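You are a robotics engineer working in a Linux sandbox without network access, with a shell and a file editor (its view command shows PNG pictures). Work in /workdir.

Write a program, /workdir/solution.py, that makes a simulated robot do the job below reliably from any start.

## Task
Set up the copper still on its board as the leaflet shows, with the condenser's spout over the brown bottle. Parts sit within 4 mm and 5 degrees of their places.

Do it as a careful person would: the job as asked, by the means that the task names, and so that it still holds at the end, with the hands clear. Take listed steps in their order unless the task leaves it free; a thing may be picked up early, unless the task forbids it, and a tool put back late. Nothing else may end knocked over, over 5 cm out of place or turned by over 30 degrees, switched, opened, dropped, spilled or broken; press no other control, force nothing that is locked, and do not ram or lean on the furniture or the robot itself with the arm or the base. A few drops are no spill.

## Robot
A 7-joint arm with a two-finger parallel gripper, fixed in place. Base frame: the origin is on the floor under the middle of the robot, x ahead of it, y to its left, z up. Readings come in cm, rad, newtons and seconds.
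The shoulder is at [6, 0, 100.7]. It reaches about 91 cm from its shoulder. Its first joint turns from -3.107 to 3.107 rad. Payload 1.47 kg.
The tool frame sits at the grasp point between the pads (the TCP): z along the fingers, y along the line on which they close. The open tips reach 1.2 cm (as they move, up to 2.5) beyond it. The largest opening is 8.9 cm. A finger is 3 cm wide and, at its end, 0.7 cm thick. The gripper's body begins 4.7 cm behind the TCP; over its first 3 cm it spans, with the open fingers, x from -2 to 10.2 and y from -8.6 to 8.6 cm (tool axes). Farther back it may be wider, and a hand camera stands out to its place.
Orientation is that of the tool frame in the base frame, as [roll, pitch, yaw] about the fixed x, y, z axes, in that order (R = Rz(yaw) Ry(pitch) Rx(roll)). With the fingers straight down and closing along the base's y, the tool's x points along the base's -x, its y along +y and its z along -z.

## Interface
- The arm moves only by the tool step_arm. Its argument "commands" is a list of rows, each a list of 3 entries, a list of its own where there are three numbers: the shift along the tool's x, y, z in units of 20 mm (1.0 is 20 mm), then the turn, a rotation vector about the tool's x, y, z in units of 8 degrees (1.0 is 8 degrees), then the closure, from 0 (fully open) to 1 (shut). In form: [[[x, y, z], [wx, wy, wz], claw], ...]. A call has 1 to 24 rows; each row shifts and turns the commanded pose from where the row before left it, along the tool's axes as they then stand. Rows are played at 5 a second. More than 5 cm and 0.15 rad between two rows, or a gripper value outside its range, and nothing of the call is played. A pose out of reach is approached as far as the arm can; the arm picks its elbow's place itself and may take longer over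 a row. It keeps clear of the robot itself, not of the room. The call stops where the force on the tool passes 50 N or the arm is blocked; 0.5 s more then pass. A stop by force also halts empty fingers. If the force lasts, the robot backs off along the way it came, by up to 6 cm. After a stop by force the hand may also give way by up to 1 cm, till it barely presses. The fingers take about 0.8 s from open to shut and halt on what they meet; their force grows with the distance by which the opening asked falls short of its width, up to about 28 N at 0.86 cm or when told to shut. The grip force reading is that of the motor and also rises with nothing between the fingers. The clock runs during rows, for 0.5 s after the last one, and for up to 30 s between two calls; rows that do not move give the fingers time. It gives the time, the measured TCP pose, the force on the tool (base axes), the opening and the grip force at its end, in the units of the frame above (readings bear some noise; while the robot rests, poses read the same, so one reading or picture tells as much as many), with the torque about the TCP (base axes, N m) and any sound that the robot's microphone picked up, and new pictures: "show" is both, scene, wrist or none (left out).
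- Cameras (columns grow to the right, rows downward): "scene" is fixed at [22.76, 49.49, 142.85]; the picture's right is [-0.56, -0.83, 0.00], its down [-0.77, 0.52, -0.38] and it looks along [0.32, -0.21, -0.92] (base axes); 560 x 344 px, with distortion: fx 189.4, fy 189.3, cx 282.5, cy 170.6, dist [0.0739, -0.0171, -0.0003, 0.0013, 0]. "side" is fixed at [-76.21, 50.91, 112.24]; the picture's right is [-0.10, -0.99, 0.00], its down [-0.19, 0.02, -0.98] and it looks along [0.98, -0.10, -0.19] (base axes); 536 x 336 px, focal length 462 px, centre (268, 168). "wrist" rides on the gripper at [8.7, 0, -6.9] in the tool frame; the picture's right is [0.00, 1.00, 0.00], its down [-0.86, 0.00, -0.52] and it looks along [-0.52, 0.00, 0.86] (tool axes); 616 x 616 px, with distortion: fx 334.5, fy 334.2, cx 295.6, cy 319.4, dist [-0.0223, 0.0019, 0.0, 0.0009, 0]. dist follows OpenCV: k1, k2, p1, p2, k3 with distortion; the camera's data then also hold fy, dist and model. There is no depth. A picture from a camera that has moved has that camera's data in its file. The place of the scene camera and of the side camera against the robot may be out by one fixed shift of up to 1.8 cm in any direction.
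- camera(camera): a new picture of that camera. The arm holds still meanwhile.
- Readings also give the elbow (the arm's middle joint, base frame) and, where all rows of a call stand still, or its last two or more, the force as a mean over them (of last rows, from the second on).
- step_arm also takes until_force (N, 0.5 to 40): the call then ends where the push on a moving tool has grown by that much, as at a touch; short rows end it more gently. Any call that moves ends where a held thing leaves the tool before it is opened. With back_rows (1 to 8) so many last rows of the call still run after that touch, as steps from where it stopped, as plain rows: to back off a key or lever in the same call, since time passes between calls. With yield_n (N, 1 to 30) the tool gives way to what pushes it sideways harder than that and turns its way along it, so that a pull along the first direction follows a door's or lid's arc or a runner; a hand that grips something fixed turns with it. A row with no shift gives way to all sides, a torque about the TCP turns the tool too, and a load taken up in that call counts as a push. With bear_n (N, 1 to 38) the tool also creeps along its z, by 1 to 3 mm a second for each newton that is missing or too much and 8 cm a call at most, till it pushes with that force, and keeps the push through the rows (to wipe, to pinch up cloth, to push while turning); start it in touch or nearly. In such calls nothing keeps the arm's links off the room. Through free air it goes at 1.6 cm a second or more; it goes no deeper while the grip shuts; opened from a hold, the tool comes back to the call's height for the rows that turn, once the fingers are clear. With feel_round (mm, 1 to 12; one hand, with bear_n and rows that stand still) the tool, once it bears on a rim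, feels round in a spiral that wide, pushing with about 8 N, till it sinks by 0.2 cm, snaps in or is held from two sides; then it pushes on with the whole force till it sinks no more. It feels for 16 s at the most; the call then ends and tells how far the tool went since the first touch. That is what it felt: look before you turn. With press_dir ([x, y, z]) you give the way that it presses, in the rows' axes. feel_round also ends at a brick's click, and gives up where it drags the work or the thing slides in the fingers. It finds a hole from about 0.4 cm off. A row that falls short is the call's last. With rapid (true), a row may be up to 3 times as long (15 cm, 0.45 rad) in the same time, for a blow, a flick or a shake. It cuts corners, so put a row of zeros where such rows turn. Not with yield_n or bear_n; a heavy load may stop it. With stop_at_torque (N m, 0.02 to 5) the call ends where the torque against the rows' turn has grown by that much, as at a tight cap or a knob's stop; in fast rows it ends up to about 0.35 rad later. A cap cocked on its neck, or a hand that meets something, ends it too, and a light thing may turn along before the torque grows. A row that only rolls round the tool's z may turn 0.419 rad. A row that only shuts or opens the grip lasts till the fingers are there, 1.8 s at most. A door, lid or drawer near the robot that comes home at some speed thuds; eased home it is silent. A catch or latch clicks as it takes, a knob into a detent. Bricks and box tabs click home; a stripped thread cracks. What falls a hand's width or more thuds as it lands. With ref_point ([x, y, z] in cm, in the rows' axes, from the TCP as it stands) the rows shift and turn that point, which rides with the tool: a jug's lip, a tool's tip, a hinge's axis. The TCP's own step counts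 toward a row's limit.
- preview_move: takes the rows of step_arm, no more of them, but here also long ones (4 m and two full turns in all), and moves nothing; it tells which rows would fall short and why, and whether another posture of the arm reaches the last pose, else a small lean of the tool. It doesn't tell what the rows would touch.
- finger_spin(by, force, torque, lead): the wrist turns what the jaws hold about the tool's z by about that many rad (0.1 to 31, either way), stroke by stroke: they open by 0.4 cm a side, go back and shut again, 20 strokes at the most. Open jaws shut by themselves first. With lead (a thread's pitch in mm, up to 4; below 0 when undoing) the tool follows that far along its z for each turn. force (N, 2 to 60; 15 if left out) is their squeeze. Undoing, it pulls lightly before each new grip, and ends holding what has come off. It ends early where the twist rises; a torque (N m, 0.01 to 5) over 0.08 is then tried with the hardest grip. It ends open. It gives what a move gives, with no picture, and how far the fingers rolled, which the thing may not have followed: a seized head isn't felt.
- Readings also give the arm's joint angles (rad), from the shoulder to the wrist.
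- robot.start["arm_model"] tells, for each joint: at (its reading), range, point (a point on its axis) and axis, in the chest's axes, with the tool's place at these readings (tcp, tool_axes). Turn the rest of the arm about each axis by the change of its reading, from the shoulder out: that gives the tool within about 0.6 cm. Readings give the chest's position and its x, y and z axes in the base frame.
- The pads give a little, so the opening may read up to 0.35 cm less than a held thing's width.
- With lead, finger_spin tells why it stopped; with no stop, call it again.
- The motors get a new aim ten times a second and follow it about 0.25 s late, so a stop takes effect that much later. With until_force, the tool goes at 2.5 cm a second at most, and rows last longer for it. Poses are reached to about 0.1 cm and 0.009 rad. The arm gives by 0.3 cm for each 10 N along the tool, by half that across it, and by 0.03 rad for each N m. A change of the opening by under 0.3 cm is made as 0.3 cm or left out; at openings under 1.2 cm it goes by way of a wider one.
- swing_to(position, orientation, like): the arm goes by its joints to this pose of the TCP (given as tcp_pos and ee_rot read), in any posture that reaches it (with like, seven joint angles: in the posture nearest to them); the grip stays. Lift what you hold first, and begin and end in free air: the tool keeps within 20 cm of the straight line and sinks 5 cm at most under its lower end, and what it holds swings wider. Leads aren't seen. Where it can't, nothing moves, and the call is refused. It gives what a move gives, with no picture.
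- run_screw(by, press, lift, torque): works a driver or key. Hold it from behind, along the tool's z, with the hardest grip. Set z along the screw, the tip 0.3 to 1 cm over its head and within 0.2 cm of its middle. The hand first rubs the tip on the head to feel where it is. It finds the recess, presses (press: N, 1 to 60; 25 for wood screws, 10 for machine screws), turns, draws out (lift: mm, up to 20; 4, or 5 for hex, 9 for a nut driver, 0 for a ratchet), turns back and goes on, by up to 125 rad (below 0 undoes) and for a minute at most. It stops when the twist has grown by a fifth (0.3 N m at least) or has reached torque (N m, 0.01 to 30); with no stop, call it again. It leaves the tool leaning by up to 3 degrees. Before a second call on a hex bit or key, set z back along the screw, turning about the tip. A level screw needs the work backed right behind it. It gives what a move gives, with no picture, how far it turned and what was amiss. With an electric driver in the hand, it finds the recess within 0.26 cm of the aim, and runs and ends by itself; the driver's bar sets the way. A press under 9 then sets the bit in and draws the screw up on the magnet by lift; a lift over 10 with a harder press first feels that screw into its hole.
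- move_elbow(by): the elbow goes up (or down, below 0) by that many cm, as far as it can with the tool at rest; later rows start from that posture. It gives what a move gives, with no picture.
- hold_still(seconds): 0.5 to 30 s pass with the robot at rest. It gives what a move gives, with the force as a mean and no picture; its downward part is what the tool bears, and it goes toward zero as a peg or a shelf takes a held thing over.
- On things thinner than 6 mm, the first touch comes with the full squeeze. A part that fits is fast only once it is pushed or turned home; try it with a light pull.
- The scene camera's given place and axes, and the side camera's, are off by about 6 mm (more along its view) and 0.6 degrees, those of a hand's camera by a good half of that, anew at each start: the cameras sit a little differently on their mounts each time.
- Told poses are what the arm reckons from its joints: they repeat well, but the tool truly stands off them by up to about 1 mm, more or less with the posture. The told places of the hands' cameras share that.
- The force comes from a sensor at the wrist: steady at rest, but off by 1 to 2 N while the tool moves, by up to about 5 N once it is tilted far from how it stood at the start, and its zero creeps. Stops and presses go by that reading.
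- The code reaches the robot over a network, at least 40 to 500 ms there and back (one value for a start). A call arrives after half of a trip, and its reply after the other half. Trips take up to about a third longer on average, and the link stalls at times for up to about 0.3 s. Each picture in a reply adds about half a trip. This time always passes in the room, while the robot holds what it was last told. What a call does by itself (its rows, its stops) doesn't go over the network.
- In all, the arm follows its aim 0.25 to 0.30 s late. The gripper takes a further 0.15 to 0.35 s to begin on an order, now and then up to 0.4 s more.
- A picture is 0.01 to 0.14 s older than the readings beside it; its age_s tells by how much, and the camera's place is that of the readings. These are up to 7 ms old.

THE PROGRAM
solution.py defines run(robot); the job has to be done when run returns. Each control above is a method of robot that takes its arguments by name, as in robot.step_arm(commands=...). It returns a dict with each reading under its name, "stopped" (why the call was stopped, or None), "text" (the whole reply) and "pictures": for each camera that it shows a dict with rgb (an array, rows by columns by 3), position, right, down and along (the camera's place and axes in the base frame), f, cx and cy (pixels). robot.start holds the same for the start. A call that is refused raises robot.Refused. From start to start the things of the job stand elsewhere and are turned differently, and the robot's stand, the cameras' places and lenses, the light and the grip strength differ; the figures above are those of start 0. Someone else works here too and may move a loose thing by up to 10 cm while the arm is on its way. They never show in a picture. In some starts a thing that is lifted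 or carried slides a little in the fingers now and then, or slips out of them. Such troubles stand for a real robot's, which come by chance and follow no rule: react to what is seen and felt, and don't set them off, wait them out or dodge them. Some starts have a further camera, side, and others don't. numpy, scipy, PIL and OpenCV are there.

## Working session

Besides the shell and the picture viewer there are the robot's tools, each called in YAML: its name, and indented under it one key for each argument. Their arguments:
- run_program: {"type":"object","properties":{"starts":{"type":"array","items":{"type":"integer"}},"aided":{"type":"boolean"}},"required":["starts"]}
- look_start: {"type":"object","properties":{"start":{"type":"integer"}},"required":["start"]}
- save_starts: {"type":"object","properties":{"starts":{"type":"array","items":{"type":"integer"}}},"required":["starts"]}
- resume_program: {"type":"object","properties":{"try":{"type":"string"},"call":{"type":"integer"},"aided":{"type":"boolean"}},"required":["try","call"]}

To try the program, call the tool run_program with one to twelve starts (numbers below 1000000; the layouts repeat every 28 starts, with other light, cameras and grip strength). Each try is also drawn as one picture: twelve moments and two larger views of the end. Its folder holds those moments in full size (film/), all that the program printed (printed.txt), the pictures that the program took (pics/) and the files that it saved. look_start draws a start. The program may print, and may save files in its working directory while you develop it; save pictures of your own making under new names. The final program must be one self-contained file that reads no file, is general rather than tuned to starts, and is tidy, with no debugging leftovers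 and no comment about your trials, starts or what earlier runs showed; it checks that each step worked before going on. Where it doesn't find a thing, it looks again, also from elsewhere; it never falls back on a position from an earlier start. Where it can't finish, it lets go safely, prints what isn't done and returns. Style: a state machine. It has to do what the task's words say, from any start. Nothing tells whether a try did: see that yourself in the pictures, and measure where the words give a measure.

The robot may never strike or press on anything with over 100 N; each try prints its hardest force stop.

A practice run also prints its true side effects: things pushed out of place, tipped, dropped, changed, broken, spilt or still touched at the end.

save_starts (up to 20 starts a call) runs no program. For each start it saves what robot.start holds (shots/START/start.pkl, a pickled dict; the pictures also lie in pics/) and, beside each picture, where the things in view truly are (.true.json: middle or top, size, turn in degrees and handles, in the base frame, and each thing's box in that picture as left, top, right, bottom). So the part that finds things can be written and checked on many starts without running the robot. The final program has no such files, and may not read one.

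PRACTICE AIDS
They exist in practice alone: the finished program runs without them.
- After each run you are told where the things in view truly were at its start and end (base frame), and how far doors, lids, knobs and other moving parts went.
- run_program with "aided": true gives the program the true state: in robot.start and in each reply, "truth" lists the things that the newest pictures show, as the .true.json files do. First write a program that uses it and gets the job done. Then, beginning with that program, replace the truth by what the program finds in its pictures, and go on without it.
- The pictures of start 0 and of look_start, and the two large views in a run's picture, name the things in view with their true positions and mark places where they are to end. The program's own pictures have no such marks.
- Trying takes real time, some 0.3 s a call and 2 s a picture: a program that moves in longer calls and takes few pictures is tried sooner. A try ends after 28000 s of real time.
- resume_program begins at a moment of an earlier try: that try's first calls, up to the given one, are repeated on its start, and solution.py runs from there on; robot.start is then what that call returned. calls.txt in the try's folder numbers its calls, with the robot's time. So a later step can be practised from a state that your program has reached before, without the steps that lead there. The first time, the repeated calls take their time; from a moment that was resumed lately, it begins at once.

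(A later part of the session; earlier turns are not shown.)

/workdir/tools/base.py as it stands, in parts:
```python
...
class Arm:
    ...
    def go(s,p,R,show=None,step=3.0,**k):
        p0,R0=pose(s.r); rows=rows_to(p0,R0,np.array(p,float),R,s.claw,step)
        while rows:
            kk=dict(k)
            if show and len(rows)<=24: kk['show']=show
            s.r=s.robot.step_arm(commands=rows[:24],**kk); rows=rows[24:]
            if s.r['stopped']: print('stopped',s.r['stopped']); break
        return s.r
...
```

View /workdir/view/a.jpg

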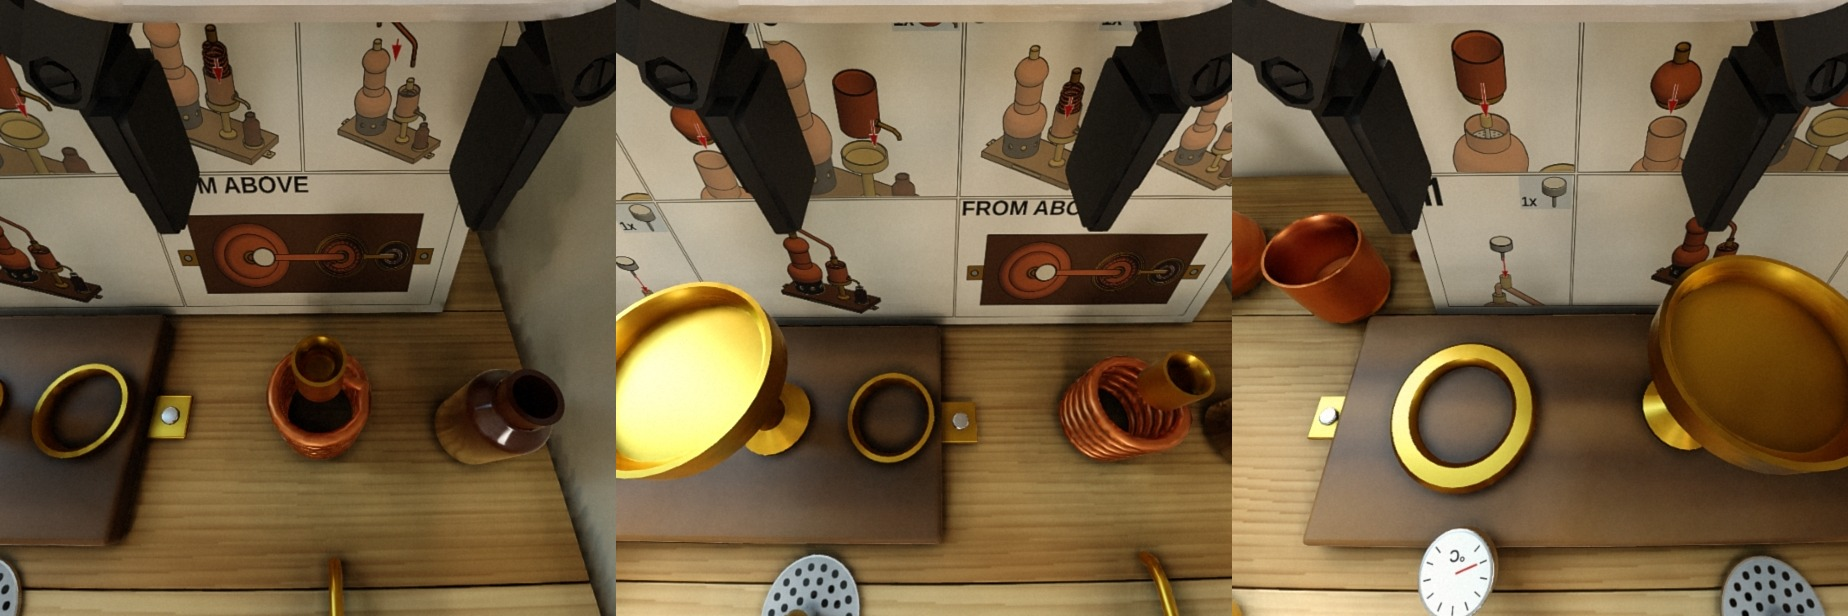

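View /workdir/view/b.jpg

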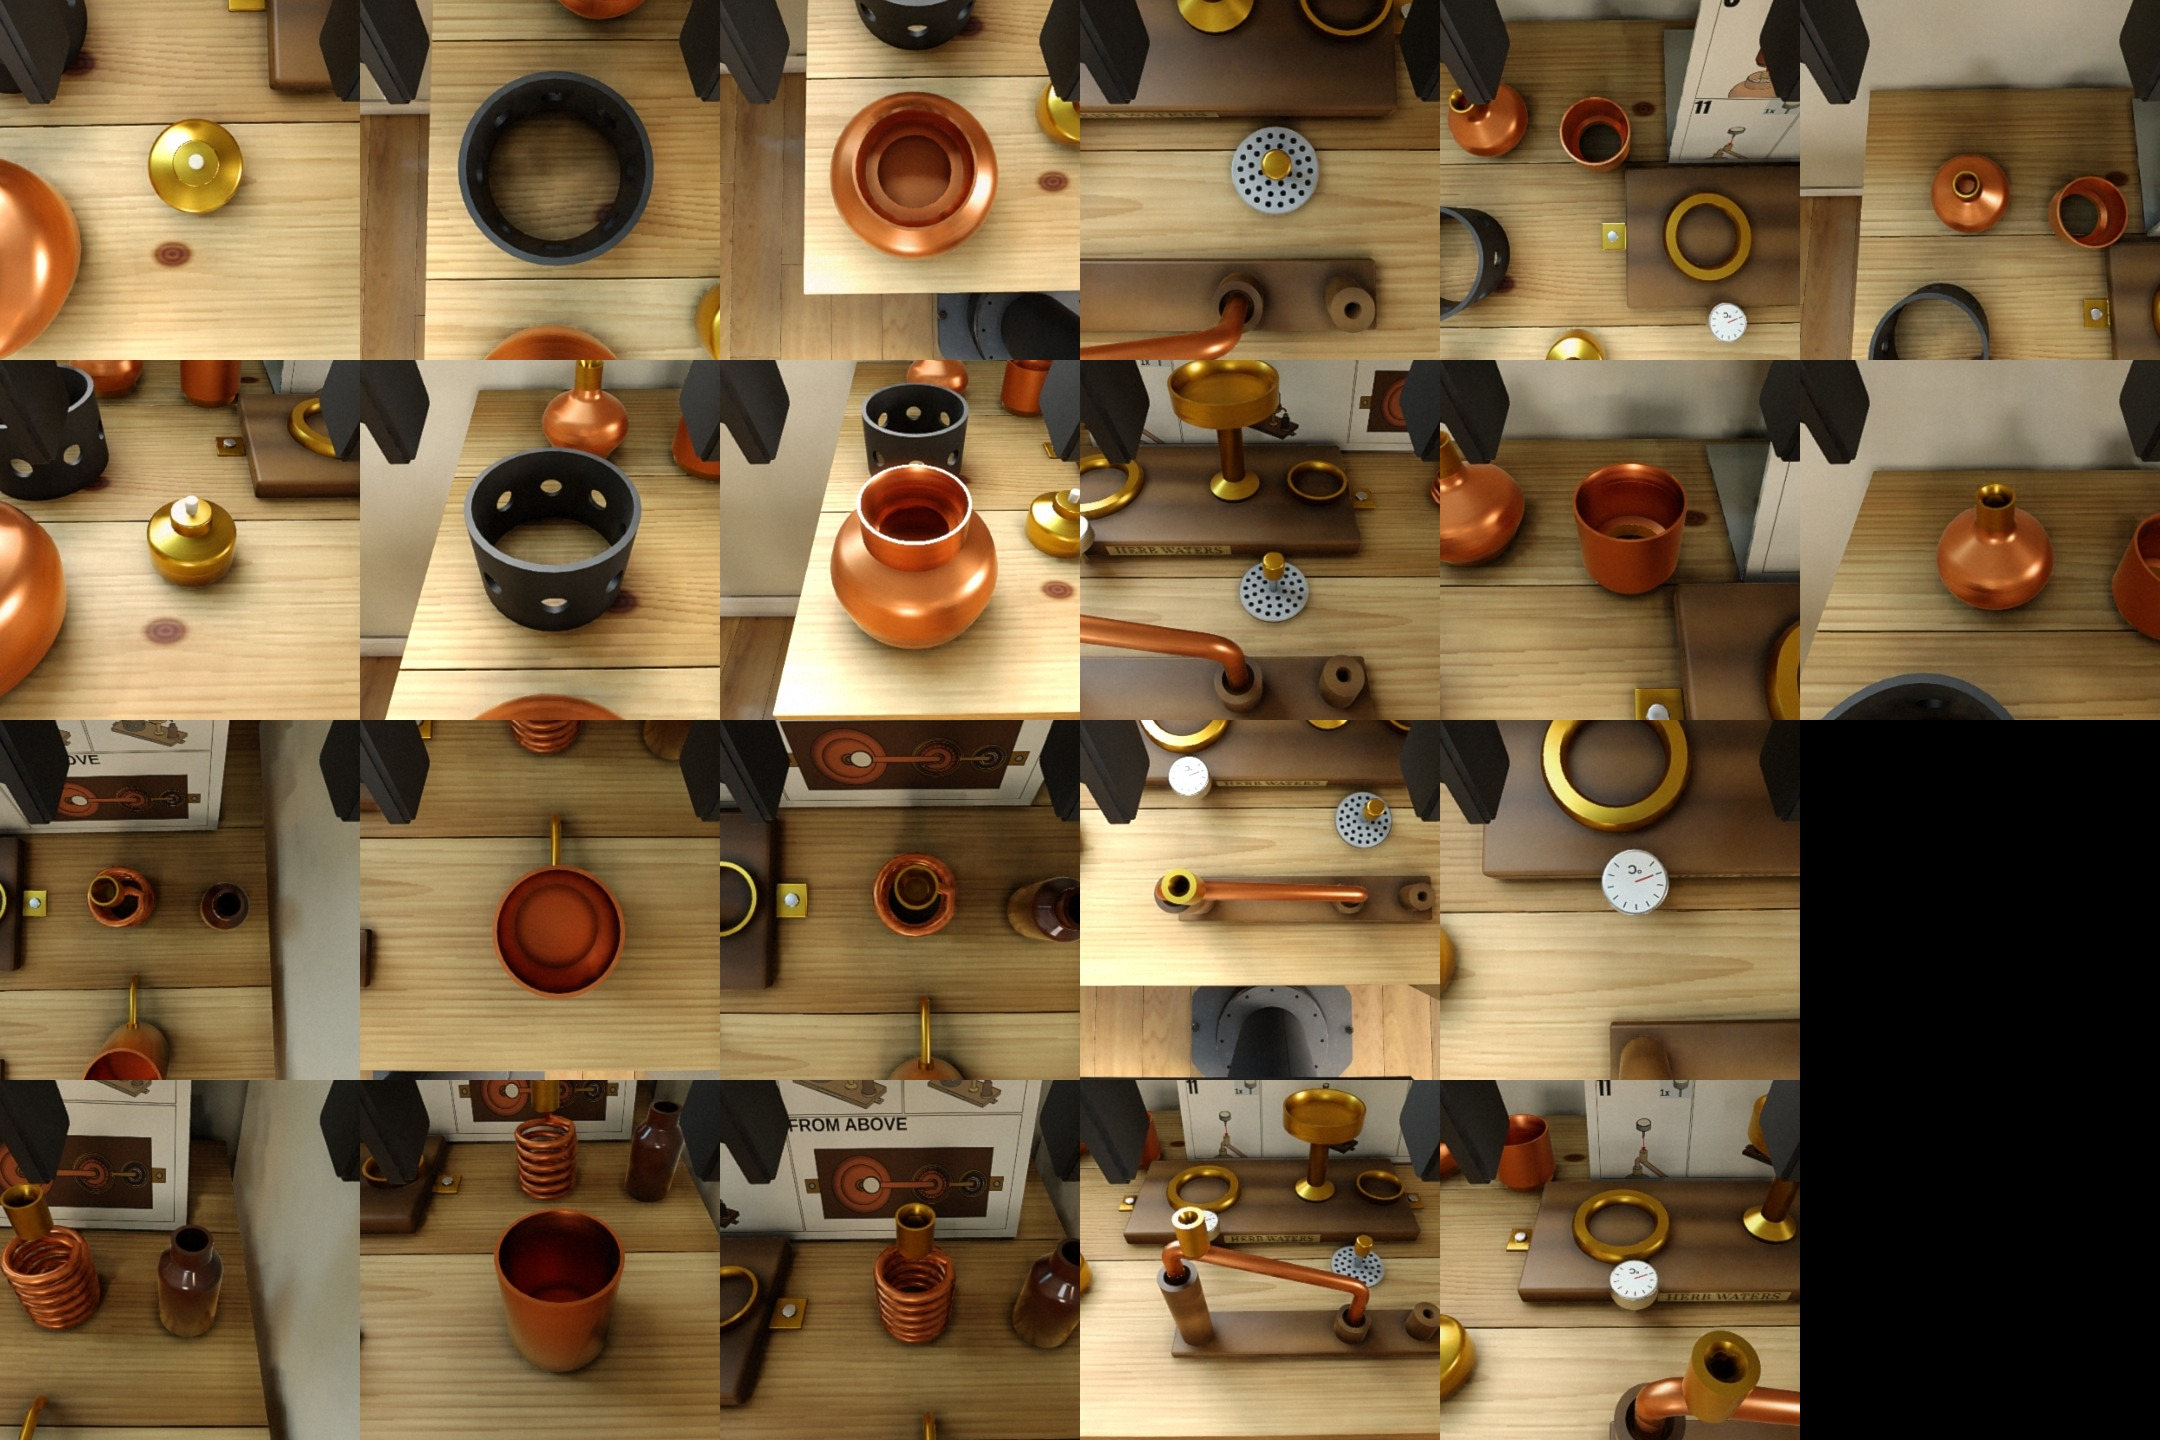

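```bash
cd /workdir; python3 -c "
import cv2,scipy,numpy,PIL; print(cv2.__version__,scipy.__version__,numpy.__version__,PIL.__version__, hasattr(cv2,'SIFT_create'))"; python3 -c "import matplotlib" ; python3 -c "import numba"; which gcc g++ cc; 
python3 - <<'E'
import pickle,json,glob,numpy as np
# everything in the frame of the pipe rack
for s in range(28):
    T={}
    for f in glob.glob(f'/workdir/shots/{s}/pics/*.true.json'):
        for t in json.load(open(f))['things']: T[t['name']]=t
    p=T['swan neck pipe']; a=np.radians(p['yaw']+90); R=np.array([[np.cos(a),np.sin(a)],[-np.sin(a),np.cos(a)]])
    f=lambda c:(R@(np.array(c[:2])-p['centre'][:2])+[32.8,-0.1]).round(0).astype(int).tolist()
    print(s,'sh',f([6,0]),' '.join(f"{n.split()[-1][:4]}{f(T[n]['centre'])}".replace(' ','') for n in sorted(T) if 'kettle' not in n and n!='mug' and 'pipe' not in n), round(T['condenser cup']['yaw']-p['yaw']-90), T.get('still leaflet',{}).get('yaw',np.nan)-p['yaw'])
E
```

```text
4.12.0 1.16.1 2.3.5 12.3.0 True
0 sh [-16, 1] cup[45,-22] coil[33,-29] pot[36,27] ther[42,-13] colu[66,20] siev[38,8] head[52,32] bott[40,-2] burn[30,13] ring[57,20] -203 nan
1 sh [6, 0] cup[37,-24] coil[48,-24] pot[34,29] ther[42,6] colu[57,16] siev[39,-8] head[59,26] bott[48,-32] burn[38,18] leaf[62,-11] ring[47,29] 0 0.0
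2 sh [-6, -4] cup[42,-16] coil[50,-26] pot[34,29] ther[28,-7] colu[61,18] siev[39,2] head[61,31] bott[31,-20] burn[35,17] leaf[62,-9] ring[46,24] 12 0.0
3 sh [1, -5] cup[36,-14] coil[48,-23] pot[31,30] ther[52,-15] colu[60,14] siev[40,18] head[56,27] bott[33,-33] burn[32,12] leaf[63,-13] ring[45,29] 70 0.0
4 sh [-1, -9] cup[36,-27] coil[49,-21] pot[36,28] ther[28,-16] colu[62,18] siev[36,14] head[59,29] bott[39,-4] burn[39,6] leaf[62,-12] ring[49,27] -119 -1.0
5 sh [-11, 1] cup[37,-23] coil[47,-24] pot[35,28] ther[45,-14] colu[57,19] siev[40,14] head[61,30] bott[40,-11] burn[65,20] ring[47,27] -62 nan
6 sh [-16, -4] cup[37,-19] coil[48,-31] pot[33,28] ther[41,-1] colu[43,17] siev[56,17] head[59,28] bott[47,-22] burn[34,16] ring[46,28] 112 nan
7 sh [-6, 6] cup[35,-28] coil[40,2] pot[33,29] ther[39,-11] colu[62,21] siev[57,13] head[58,32] bott[47,-23] burn[36,14] ring[47,31] 36 nan
8 sh [-1, 6] cup[35,-29] coil[38,0] pot[33,32] ther[42,-14] colu[62,15] siev[36,20] head[59,29] bott[41,-19] burn[36,12] ring[48,30] -175 nan
9 sh [-1, -4] cup[38,-27] coil[50,-22] pot[35,27] ther[40,0] colu[61,17] siev[50,20] head[59,29] bott[38,-13] burn[36,16] leaf[62,-13] ring[47,31] 82 1.0
10 sh [-1, -14] cup[31,-27] coil[44,-26] pot[35,22] ther[47,-17] colu[65,22] siev[56,17] head[60,31] bott[40,-9] burn[38,5] leaf[62,-11] ring[49,30] 121 0.0
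11 sh [-6, -9] cup[38,-14] coil[40,-27] pot[33,25] ther[31,-21] colu[58,14] siev[38,-1] head[61,24] bott[47,-23] burn[31,12] leaf[63,-13] ring[48,27] -109 0.0
12 sh [-1, 6] cup[36,-19] coil[46,-22] pot[36,27] ther[40,-1] colu[61,15] siev[37,16] head[60,31] bott[47,-32] burn[39,8] ring[47,27] 103 nan
13 sh [6, 10] cup[35,-26] coil[36,-16] pot[33,29] ther[42,11] colu[56,18] siev[40,20] head[60,27] bott[45,-21] burn[32,16] ring[49,28] -172 nan
14 sh [-6, -14] cup[34,-29] coil[48,-23] pot[32,27] ther[40,-2] colu[60,17] siev[35,14] head[57,28] bott[35,-17] burn[49,21] ring[46,31] -50 nan
15 sh [6, 0] cup[39,-20] coil[35,-30] pot[34,29] ther[39,15] colu[56,16] siev[46,18] head[60,32] bott[49,-34] burn[40,4] ring[47,28] 12 nan
16 sh [-11, 1] cup[40,-26] coil[37,-13] pot[44,19] ther[41,-5] colu[62,18] siev[39,5] head[58,29] bott[49,-32] burn[31,21] leaf[63,-13] ring[45,32] -10 0.0
17 sh [-11, -9] cup[37,-29] coil[48,-28] pot[34,28] ther[42,-10] colu[55,18] siev[37,17] head[59,32] bott[44,-17] burn[39,9] leaf[63,-13] ring[46,30] 93 0.0
18 sh [-9, -10] cup[35,-24] coil[46,-23] pot[33,26] ther[39,-13] colu[61,20] siev[40,-1] head[58,29] bott[45,-32] burn[32,13] ring[48,23] -122 nan
19 sh [-11, 6] cup[37,-28] coil[40,-14] pot[34,28] ther[40,1] colu[42,18] siev[31,10] head[61,25] bott[50,-23] burn[32,17] ring[48,28] -135 nan
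20 sh [-1, -9] cup[37,-28] coil[51,-20] pot[34,26] ther[42,-1] colu[59,17] siev[38,15] head[61,32] bott[40,-12] burn[31,16] leaf[63,-13] ring[46,31] 51 -2.0
21 sh [-11, -9] cup[33,-28] coil[42,-23] pot[35,27] ther[33,-18] colu[60,17] siev[40,12] head[58,28] bott[45,-35] burn[30,15] ring[47,27] -100 nan
22 sh [-4, 5] cup[36,-30] coil[42,-21] pot[35,31] ther[31,-20] colu[39,-7] siev[35,13] head[62,20] bott[50,-29] burn[40,1] ring[48,27] -165 nan
23 sh [-6, -14] cup[35,-19] coil[50,-25] pot[35,28] ther[40,-10] colu[64,16] siev[35,11] head[60,29] bott[41,-31] burn[38,3] ring[48,27] -2 nan
24 sh [-1, -9] cup[31,-15] coil[43,-30] pot[37,29] ther[46,-14] colu[42,17] siev[39,-1] head[57,19] bott[40,-12] burn[39,7] ring[49,34] 107 nan
25 sh [-16, 1] cup[38,-28] coil[51,-19] pot[33,30] ther[43,-16] colu[61,17] siev[34,14] head[61,28] bott[39,-7] burn[39,6] leaf[62,-13] ring[46,28] -19 1.0
26 sh [-6, -4] cup[38,-23] coil[51,-30] pot[40,28] ther[29,-15] colu[52,18] siev[38,13] head[53,30] bott[38,3] burn[29,16] leaf[63,-13] ring[63,19] -184 0.0
27 sh [1, -5] cup[34,-26] coil[44,-23] pot[35,19] ther[40,-12] colu[66,16] siev[38,2] head[57,16] bott[46,-31] burn[60,25] leaf[63,-13] ring[50,28] 64 0.0Traceback (most recent call last):
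  File "<string>", line 1, in <module>
    import matplotlib
ModuleNotFoundError: No module named 'matplotlib'
Traceback (most recent call last):
  File "<string>", line 1, in <module>
    import numba
ModuleNotFoundError: No module named 'numba'
which: no gcc in (/usr/local/sbin:/usr/local/bin:/usr/sbin:/usr/bin:/sbin:/bin)
which: no g++ in (/usr/local/sbin:/usr/local/bin:/usr/sbin:/usr/bin:/sbin:/bin)
which: no cc in (/usr/local/sbin:/usr/local/bin:/usr/sbin:/usr/bin:/sbin:/bin)
```

```bash
cd /workdir; cat tools/base.py > solution.py; cat >> solution.py <<'E'
def tool(yaw,tilt=0,roll=0):
    return Rot.from_euler('ZYX',[yaw,-tilt,roll],degrees=True).as_matrix()@np.diag([-1.,1,-1])
def run(robot):
    a=Arm(robot)
    n=[0]
    def snap(tag):
        r=robot.camera(camera='wrist'); n[0]+=1
        pickle.dump(dict(pic=r['pictures']['wrist'],pos=a.r['tcp_pos'],rot=a.r['ee_rot'],tag=tag),open(f'v_{n[0]:02d}_{tag}.pkl','wb'))
        print(tag,a.r['tcp_pos'],a.r['ee_rot'],a.r['joint angles'],a.r['elbow'])
    for p,R in [([36,14,110],tool(0)),([36,-14,110],tool(0)),([36,0,104],tool(0,-15)),([42,0,100],tool(70)),([42,0,100],tool(-70)),([42,12,100],tool(-100,-10)),([42,-12,100],tool(-100,10)),([42,-12,100],tool(0,10)),([42,-12,100],tool(100,10)),([42,14,100],tool(100,-10)),([42,20,100],tool(30,-10)),([44,20,95],tool(0,0)),([46,0,95],tool(0,-20)),([44,-22,95],tool(0,0))]:
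        a.go(p,R); snap('sv')
    # low views
    for y,x,z in [(-27,38,87),(-14,41,83),(-5,45,89),(10,43,82),(17,48,82),(24,50,86)]:
        a.go([x,y,97],tool(0,40)); a.go([x,y,z],tool(0,40)); snap('low'); a.go([x,y,97],tool(0,40))
    for p,R in [([29,0,91],tool(0,25)),([40,-24,89],tool(70,45)),([46,-20,88],tool(-70,45)),([50,18,88],tool(80,45))]:
        a.go([p[0],p[1],99],R); a.go(p,R); snap('low'); a.go([p[0],p[1],99],R); a.go([40,p[1],100],tool(0))
    a.go([36,0,104],tool(0))
    for c in (0.25,0.5,0.75,1.0):
        a.claw=c; a.r=robot.step_arm(commands=[[[0,0,0],[0,0,0],c]]); print(c,a.r['grip_width'],a.r['grip_force'],a.r['time_s']); snap('claw')
E
```

```text
(no output)
```

run_program:
  starts: [1]

```text
start 1: the program ran to its end; ended at 99 s after 81 calls; force stops 0; side effects: none; picture: runs/006_start1/film.png
truly, at the start (base frame, cm): spirit burner middle [37.9, 18.3, 75.1], turned 3.0 degrees; stove ring middle [46.7, 28.8, 75.8], turned 91.0 degrees; copper pot middle [33.6, 29.1, 76.9], turned -97.0 degrees; herb sieve middle [39.3, -7.6, 74.8], turned 48.0 degrees; herb column middle [56.8, 16.3, 75.6], turned 151.0 degrees; onion head middle [58.8, 26.1, 76.6], turned -102.0 degrees; receiver bottle middle [47.5, -32.1, 76.6], turned 1.0 degrees; condenser cup middle [36.8, -24.4, 76.3], turned 0.0 degrees; cooling coil middle [48.4, -23.7, 77.5], turned 63.0 degrees; swan neck pipe middle [32.8, -0.1, 79.7], turned -90.0 degrees; dial thermometer middle [41.7, 6.1, 74.8], turned 92.0 degrees; still leaflet middle [61.6, -11.0, 87.5], turned -90.0 degrees
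truly, at the end (base frame, cm): spirit burner middle [37.9, 18.3, 75.1], turned 3.0 degrees; stove ring middle [46.7, 28.8, 75.8], turned 91.0 degrees; copper pot middle [33.6, 29.1, 76.9], turned -97.0 degrees; herb sieve middle [39.3, -7.6, 74.8], turned 48.0 degrees; herb column middle [56.8, 16.3, 75.6], turned 151.0 degrees; onion head middle [58.8, 26.1, 76.6], turned -102.0 degrees; receiver bottle middle [47.5, -32.1, 76.6], turned 1.0 degrees; condenser cup middle [36.8, -24.4, 76.3], turned 0.0 degrees; cooling coil middle [48.4, -23.7, 77.5], turned 63.0 degrees; swan neck pipe middle [32.8, -0.1, 79.7], turned -90.0 degrees; dial thermometer middle [41.7, 6.1, 74.8], turned 92.0 degrees; still leaflet middle [61.6, -11.0, 87.5], turned -90.0 degrees
truly, parts that move: kettle lid turns from 0 (shut) to 82 (open) degrees: -0 at the start, -0 to -0 on the way, -0 at the end; kettle switch turns from 0 (shut) to 14 (open) degrees: 0 at the start, 0 to 0 on the way, 0 at the end
-0.527, 2.189, -1.393, 2.489, -3.061] [18.3, -25.7, 92.01]
sv [41.91, -0.68, 100.14] [-3.096, 0.017, -1.978] [2.403, -2.018, -0.435, 2.183, -1.391, 2.721, -3.06] [28.6, -17.5, 92.38]
sv [42.06, 20.02, 100.08] [-3.14, -0.171, -2.62] [2.653, -1.602, -0.894, 1.854, -1.204, 2.328, -2.131] [33.91, -10.19, 103.09]
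sv [43.95, 20.02, 94.97] [3.14, -0.005, -3.14] [2.464, -1.66, -1.009, 2.082, -1.353, 2.101, -1.703] [31.7, -15.02, 100.88]
sv [45.97, -0.07, 94.94] [3.135, -0.346, -3.138] [2.176, -1.724, -0.958, 1.829, -1.192, 2.402, -2.072] [26.3, -21.7, 99.19]
sv [43.98, -21.99, 95.1] [-3.142, -0.002, 3.141] [1.545, -1.749, -0.941, 2.044, -1.438, 2.211, -2.709] [9.52, -29.49, 98.61]
low [38.17, -26.78, 97.13] [-3.138, 0.695, 3.133] [0.742, -2.019, -1.091, 2.559, -1.504, 1.511, -3.06] [-11.09, -21.99, 90.19]
low [41.0, -13.93, 82.95] [-3.14, 0.695, -3.135] [0.616, -1.58, -1.717, 2.857, -1.984, 0.888, -2.712] [-14.9, -21.1, 99.71]
low [44.95, -5.04, 88.96] [-3.14, 0.698, 3.142] [0.962, -1.354, -1.372, 2.847, -1.848, 0.913, -2.251] [-5.99, -26.2, 108.01]
low [42.95, 10.0, 81.98] [3.141, 0.7, -3.142] [1.564, -0.873, -1.452, 2.854, -2.128, 0.881, -1.36] [11.09, -22.1, 120.0]
low [47.93, 17.01, 81.97] [3.136, 0.693, -3.14] [2.058, -0.585, -1.66, 2.585, -1.993, 0.742, -1.168] [18.4, -12.2, 124.89]
low [49.89, 24.04, 86.02] [-3.138, 0.693, -3.136] [2.367, -0.353, -1.782, 2.412, -1.67, 0.628, -1.232] [17.6, -4.1, 127.81]
low [29.01, -0.07, 91.06] [3.141, 0.428, 3.136] [0.768, -1.873, -0.759, 3.143, -1.052, 1.557, -2.41] [-12.41, -22.8, 95.59]
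low [40.05, -11.87, 99.49] [3.011, 0.393, -2.583] [1.485, -2.019, -0.749, 2.321, -1.211, 2.066, -3.063] [7.11, -28.31, 91.51]
low [45.94, -19.9, 87.89] [-3.138, 0.784, 1.925] [1.419, -1.496, -1.354, 2.601, -2.065, 1.979, -1.203] [6.71, -29.62, 104.0]
low [47.06, 6.71, 99.22] [3.0, 0.544, -2.259] [1.88, -2.018, -0.881, 2.33, -1.347, 1.812, -3.054] [18.4, -25.3, 91.1]
0.25 6.69 0.0 94.0
claw [35.98, -0.02, 103.84] [3.137, 0.002, 3.136] [1.738, -1.489, -0.749, 2.262, -0.906, 2.101, -2.051] [14.4, -27.89, 106.91]
0.5 4.41 0.0 95.5
claw [35.98, -0.02, 103.84] [3.137, 0.002, 3.136] [1.738, -1.489, -0.749, 2.264, -0.906, 2.101, -2.051] [14.4, -27.89, 106.91]
0.75 2.2 0.1 97.1
claw [35.98, -0.02, 103.84] [3.137, 0.002, 3.136] [1.738, -1.489, -0.749, 2.262, -0.906, 2.101, -2.051] [14.4, -27.89, 106.91]
1.0 0.0 22.6 98.7
claw [35.98, -0.02, 103.84] [3.137, 0.002, 3.136] [1.738, -1.489, -0.749, 2.262, -0.906, 2.101, -2.051] [14.4, -27.89, 106.91]
```

```bash
cd /workdir; head -12 runs/006_start1/printed.txt; python3 - <<'E'
import cv2,numpy as np,glob,pickle
fs=sorted(glob.glob('/workdir/runs/006_start1/v_*low.pkl'))
V=[pickle.load(open(f,'rb')) for f in fs]
def im(v): return cv2.rotate(v['pic']['rgb'][:,:,::-1].copy(),cv2.ROTATE_180)[100:560]
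I=[im(v) for v in V]
cv2.imwrite('/workdir/view/a.jpg',np.vstack([np.hstack(I[:3]),np.hstack(I[3:6]),np.hstack([I[6],I[8],I[9]])]),[1,92])
E
```

```text
sv [35.92, 14.02, 110.08] [-3.142, 0.004, -3.142] [1.1, -0.574, -0.466, 2.114, -0.248, 1.552, -2.436] [2.7, -11.7, 127.9]
sv [36.1, -14.02, 109.91] [-3.14, -0.005, 3.14] [0.956, -0.935, -0.794, 2.061, -0.628, 1.798, -2.883] [-3.29, -19.69, 120.99]
sv [35.92, 0.0, 104.03] [-3.14, -0.262, 3.138] [1.138, -0.67, -0.843, 2.155, -0.368, 1.716, -2.672] [3.11, -15.7, 125.8]
sv [41.94, 0.19, 100.02] [3.14, 0.005, -1.937] [2.412, -1.998, -0.463, 2.14, -1.353, 2.707, -3.061] [28.91, -17.3, 92.81]
sv [42.02, -0.14, 100.09] [-3.134, 0.003, 1.915] [1.862, -1.56, -0.881, 2.189, -1.115, 2.117, -0.874] [18.29, -26.9, 104.41]
sv [41.93, 12.06, 99.98] [3.14, -0.176, 1.4] [1.984, -1.494, -0.956, 2.243, -1.065, 1.812, -0.178] [21.61, -24.78, 105.99]
sv [42.04, -12.1, 100.07] [3.138, 0.175, 1.396] [1.641, -1.489, -0.911, 2.154, -1.22, 2.196, -0.661] [12.21, -28.6, 106.29]
sv [41.97, -11.91, 100.0] [3.14, 0.167, 3.138] [1.574, -1.74, -0.803, 2.279, -1.29, 2.129, -2.426] [9.89, -29.5, 99.4]
sv [41.92, -11.81, 100.09] [3.14, 0.173, -2.41] [1.923, -2.023, -0.527, 2.189, -1.393, 2.489, -3.061] [18.3, -25.7, 92.01]
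sv [41.91, -0.68, 100.14] [-3.096, 0.017, -1.978] [2.403, -2.018, -0.435, 2.183, -1.391, 2.721, -3.06] [28.6, -17.5, 92.38]
sv [42.06, 20.02, 100.08] [-3.14, -0.171, -2.62] [2.653, -1.602, -0.894, 1.854, -1.204, 2.328, -2.131] [33.91, -10.19, 103.09]
sv [43.95, 20.02, 94.97] [3.14, -0.005, -3.14] [2.464, -1.66, -1.009, 2.082, -1.353, 2.101, -1.703] [31.7, -15.02, 100.88]
```

View /workdir/view/a.jpg

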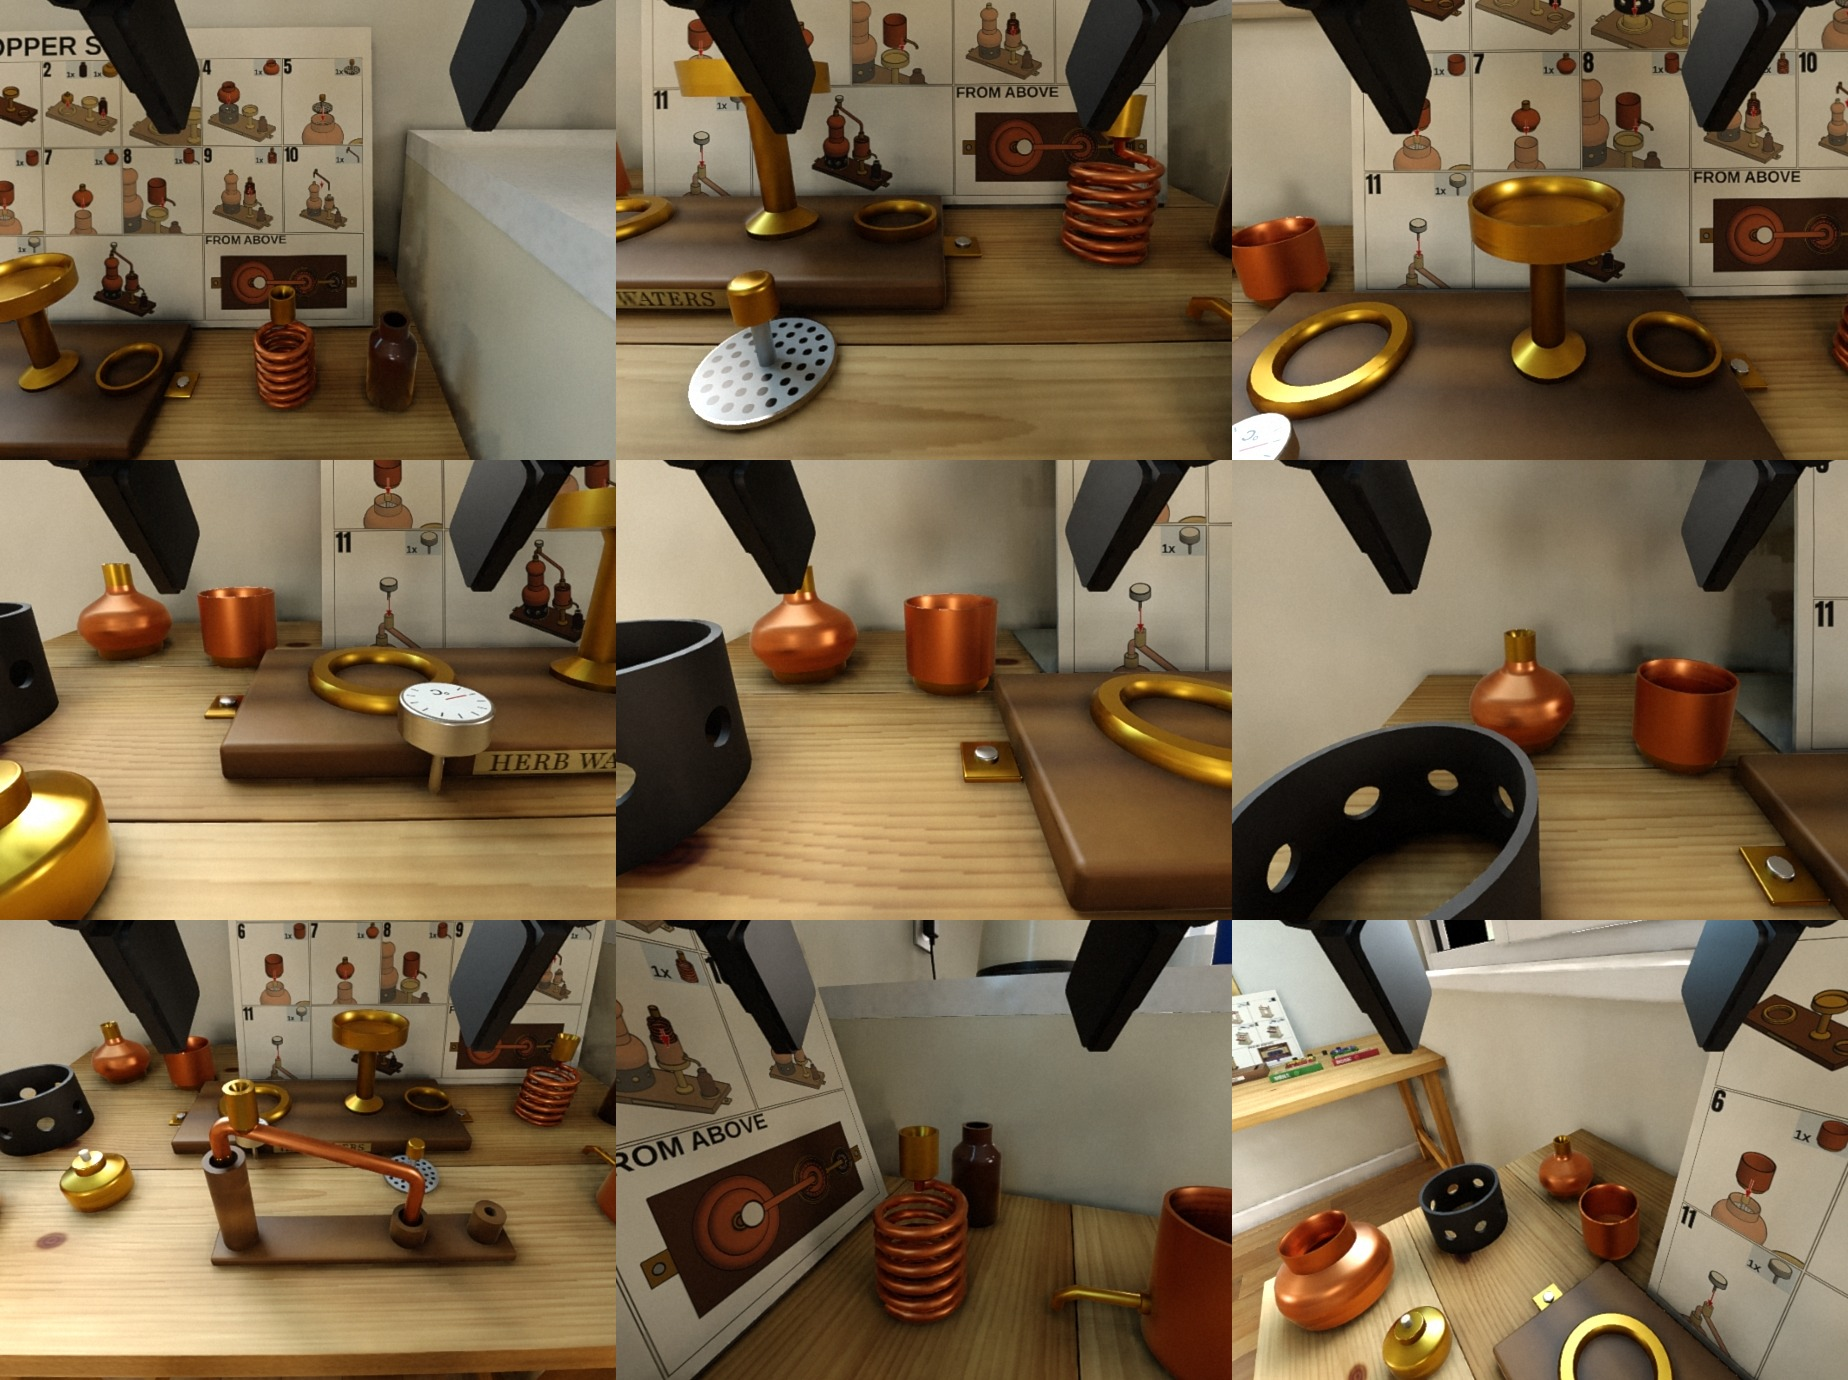

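```bash
cd /workdir; cat > tools/cam.py <<'E'
import numpy as np, cv2, pickle, glob
from scipy.spatial.transform import Rotation as Rot
from scipy.optimize import least_squares
class View:
    def __init__(s,pic,corr=np.zeros(6)):
        s.rgb=pic['rgb']; s.p0=np.array(pic['position'],float)
        R=np.array([pic['right'],pic['down'],pic['along']],float).T
        u,_,vt=np.linalg.svd(R); s.R0=u@vt
        s.K=np.array([[pic['f'],0,pic['cx']],[0,pic.get('fy',pic['f']),pic['cy']],[0,0,1]])
        s.dist=np.array(pic.get('dist',np.zeros(5)),float); s.set(corr)
    def set(s,c): s.R=s.R0@Rot.from_rotvec(c[:3]).as_matrix(); s.p=s.p0+s.R0@c[3:6]
    def proj(s,X):
        c=(np.asarray(X,float)-s.p)@s.R; z=np.maximum(c[...,2],1e-3); x=c[...,0]/z; y=c[...,1]/z
        k1,k2,p1,p2,_=s.dist; r2=x*x+y*y; g=1+k1*r2+k2*r2*r2
        return np.stack([s.K[0,0]*(x*g+2*p1*x*y+p2*(r2+2*x*x))+s.K[0,2],s.K[1,1]*(y*g+p1*(r2+2*y*y)+2*p2*x*y)+s.K[1,2]],-1)
    def norm(s,uv):
        n=cv2.undistortPoints(np.asarray(uv,float).reshape(-1,1,2),s.K,s.dist).reshape(-1,2); return np.c_[n,np.ones(len(n))]
    def ray(s,uv): return s.norm(uv)@s.R.T
    def hit(s,uv,z):
        d=s.ray(uv); return s.p+d*((z-s.p[2])/d[:,2])[:,None]
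def feats(v):
    g=cv2.cvtColor(v.rgb,cv2.COLOR_RGB2GRAY)
    m=np.full(g.shape,255,np.uint8); m[570:]=0; m[365:,:190]=0; m[365:,400:]=0
    k,d=cv2.SIFT_create(1500,contrastThreshold=0.015,enable_precise_upscale=True).detectAndCompute(g,m)
    return v.norm([q.pt for q in k]),d
def pairs(V):
    F=[feats(v) for v in V]; out=[]; bf=cv2.BFMatcher()
    for i in range(len(V)):
        for j in range(i):
            if np.linalg.norm(V[i].p0-V[j].p0)<3: continue
            m=[(a.queryIdx,a.trainIdx) for a,b in bf.knnMatch(F[i][1],F[j][1],k=2) if a.distance<0.75*b.distance]
            if len(m)<8: continue
            m=np.array(m); out.append((i,j,F[i][0][m[:,0]],F[j][0][m[:,1]]))
    return out
def epi(V,P):
    r=[]
    for i,j,a,b in P:
        A=a@V[i].R.T; B=b@V[j].R.T; t=V[j].p-V[i].p
        la=np.cross(t,B)@V[i].R; lb=np.cross(t,A)@V[j].R
        r.append(np.sum(a*la,1)/np.sqrt(np.sum(la[:,:2]**2,1)+np.sum(lb[:,:2]**2,1))*334)
    return r
def calib(V,P):
    x=np.zeros(6)
    def f(x,P):
        for v in V: v.set(x)
        return np.r_[np.concatenate(epi(V,P)),x[:3]/0.006,x[3:]/0.3]
    for gate,sc in((12,2),(3,0.7),(1.5,0.4)):
        f(x,P); Q=[(i,j,a[abs(r)<gate],b[abs(r)<gate]) for (i,j,a,b),r in zip(P,epi(V,P)) if (abs(r)<gate).sum()>=8]
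        s=least_squares(f,x,args=(Q,),loss='cauchy',f_scale=sc,x_scale=[.01]*3+[.3]*3); x=s.x
    r=f(x,Q); return x,len(r),np.sqrt(np.mean(r**2)),Q
def load(pat):
    out=[]
    for f in sorted(glob.glob(pat)):
        d=pickle.load(open(f,'rb')); v=View(d['pic']); v.tag=d['tag']; v.d=d; out.append(v)
    return out
E
python3 - <<'E'
import sys; sys.path.insert(0,'/workdir/tools')
from cam import *
import time
np.set_printoptions(precision=3,suppress=True,linewidth=150)
A=load('/workdir/runs/006_start1/v_*sv.pkl'); B=load('/workdir/runs/006_start1/v_*low.pkl'); C=load('/workdir/runs/005_start1/v_*.pkl')
for name,V in(('sv',A),('sv7',A[:7]),('sv7b',A[7:]),('svodd',A[::2]),('low',B),('005',C),('all',A+B+C)):
    t=time.time(); P=pairs(V); x,n,rms,Q=calib(V,P); print(name,np.degrees(x[:3]),x[3:],n,round(rms,3),round(time.time()-t,1))
np.save('/workdir/tools/corr1.npy',x)
# told camera in the tool frame
for v in A[:3]:
    R=Rot.from_euler('xyz',v.d['rot']).as_matrix(); print((v.p0-v.d['pos'])@R, (R.T@v.R0).ravel())
E
```

```text
sv [-0.193 -0.106  0.511] [ 0.241 -0.036  0.117] 3779 0.481 1.9
sv7 [-0.248 -0.111  0.497] [ 0.246 -0.084  0.137] 894 0.493 0.7
sv7b [-0.014 -0.093  0.529] [0.209 0.09  0.108] 847 0.407 0.6
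svodd [-0.241 -0.155  0.441] [ 0.287 -0.084  0.104] 1037 0.485 0.7
low [-0.202  0.109  0.567] [-0.073 -0.272  0.204] 1244 0.551 1.0
005 [-0.24   0.042  0.523] [-1.005  0.106  0.16 ] 3051 0.622 3.9
all [-0.208 -0.026  0.493] [ 0.198 -0.069  0.165] 18850 0.582 13.9
[ 8.672 -0.031 -6.965] [ 0.    -0.857 -0.515  1.     0.001 -0.001  0.002 -0.515  0.857]
[ 8.725 -0.035 -6.976] [ 0.    -0.857 -0.516  1.    -0.     0.    -0.    -0.516  0.857]
[ 8.725 -0.015 -6.937] [ 0.002 -0.856 -0.517  1.     0.002  0.001 -0.    -0.517  0.856]
```

```bash
cd /workdir; cat > tools/rect.py <<'E'
import sys; sys.path.insert(0,'/workdir/tools')
from cam import *
def allviews():
    V=load('/workdir/runs/006_start1/v_*.pkl')+load('/workdir/runs/005_start1/v_*.pkl')
    c=np.load('/workdir/tools/corr1.npy')
    for v in V: v.set(c)
    return V
POS=dict(burner=(37.9,18.3),stove=(46.7,28.8),pot=(33.6,29.1),sieve=(39.3,-7.6),column=(56.8,16.3),head=(58.8,26.1),bottle=(47.5,-32.1),cup=(36.8,-24.4),coil=(48.4,-23.7),thermo=(41.7,6.1))
def rect(v,o,u,w,a,b,s=50):
    A,B=np.meshgrid(np.arange(a[0]*s,a[1]*s)/s,np.arange(b[1]*s,b[0]*s,-1)/s)
    X=np.array(o)+A[...,None]*np.array(u)+B[...,None]*np.array(w)
    m=v.proj(X).astype(np.float32); im=cv2.remap(v.rgb[:,:,::-1].copy(),m[...,0],m[...,1],cv2.INTER_CUBIC)
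    im=(255*(im/255.)**0.8).astype(np.uint8)
    ov=im.copy()
    for i in range(int(np.ceil(a[0])),int(a[1])+1):
        x=int((i-a[0])*s); cv2.line(ov,(x,0),(x,9999),(255,255,0),1); cv2.putText(im,str(i),(x+2,12),0,0.4,(255,255,255),1); cv2.putText(ov,str(i),(x+2,12),0,0.4,(255,255,255),1)
    for i in range(int(np.ceil(b[0])),int(b[1])+1):
        y=int((b[1]-i)*s); cv2.line(ov,(0,y),(9999,y),(255,255,0),1); cv2.putText(im,str(i),(2,y-2),0,0.4,(255,255,255),1); cv2.putText(ov,str(i),(2,y-2),0,0.4,(255,255,255),1)
    return cv2.addWeighted(im,0.65,ov,0.35,0)
def side(v,xy,a,b,s=50):
    d=np.array(xy)-v.p[:2]; d/=np.linalg.norm(d)
    return rect(v,[*xy,73],[d[1],-d[0],0],[0,0,1],a,b,s)
if __name__=='__main__':
    V=allviews()
    for n,xy in POS.items():
        c=np.array([*xy,76]); L=[]
        for i,v in enumerate(V):
            d=c-v.p; uv=v.proj(c)
            if (d@v.R[:,2])>0 and 30<uv[0]<586 and 30<uv[1]<540: L.append((round(np.degrees(np.arctan2(-d[2],np.hypot(*d[:2])))),round(np.linalg.norm(d)),i))
        print(n,sorted(L)[:6])
E
python3 tools/rect.py
```

```text
burner [(33, 32, 20), (36, 45, 21), (39, 25, 36), (39, 47, 8), (40, 33, 50), (47, 17, 32)]
stove [(24, 44, 20), (28, 44, 50), (28, 56, 21), (29, 26, 32), (31, 57, 8), (33, 30, 36)]
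pot [(29, 54, 21), (32, 56, 8), (37, 40, 23), (39, 48, 3), (39, 49, 9), (44, 18, 32)]
sieve [(31, 13, 15), (34, 27, 46), (38, 29, 20), (45, 24, 52), (46, 29, 50), (50, 27, 47)]
column [(12, 26, 17), (16, 21, 18), (22, 33, 32), (22, 34, 16), (23, 41, 36), (23, 45, 20)]
head [(10, 32, 17), (13, 24, 18), (20, 51, 20), (21, 36, 32), (23, 41, 36), (24, 51, 50)]
bottle [(25, 25, 22), (32, 28, 46), (37, 51, 4), (42, 51, 24), (42, 51, 25), (42, 51, 26)]
cup [(34, 19, 22), (36, 55, 5), (44, 45, 4), (51, 19, 46), (52, 37, 6), (53, 44, 24)]
coil [(18, 22, 15), (25, 42, 20), (30, 42, 50), (32, 28, 46), (33, 32, 38), (35, 19, 22)]
thermo [(28, 12, 17), (32, 24, 32), (36, 30, 20), (41, 26, 38), (44, 30, 50), (45, 37, 21)]
```

```bash
cd /workdir; python3 - <<'E'
import sys; sys.path.insert(0,'/workdir/tools')
from rect import *
V=allviews()
f=lambda n,i,w: side(V[i],POS[n],(-w,w),(-1.5,9.5),45)
r1=np.hstack([f('column',18,3.6),f('head',17,4),f('coil',15,3),f('bottle',22,2.4),f('thermo',17,2),f('sieve',15,3),f('burner',32,3)])
r2=np.hstack([f('pot',32,5.5),f('stove',32,5),f('cup',22,7.5),f('burner',20,3)])
w=min(r1.shape[1],r2.shape[1])
cv2.imwrite('/workdir/view/a.jpg',np.vstack([r1[:,:w],r2[:,:w]]),[1,92])
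E
```

```text
(no output)
```

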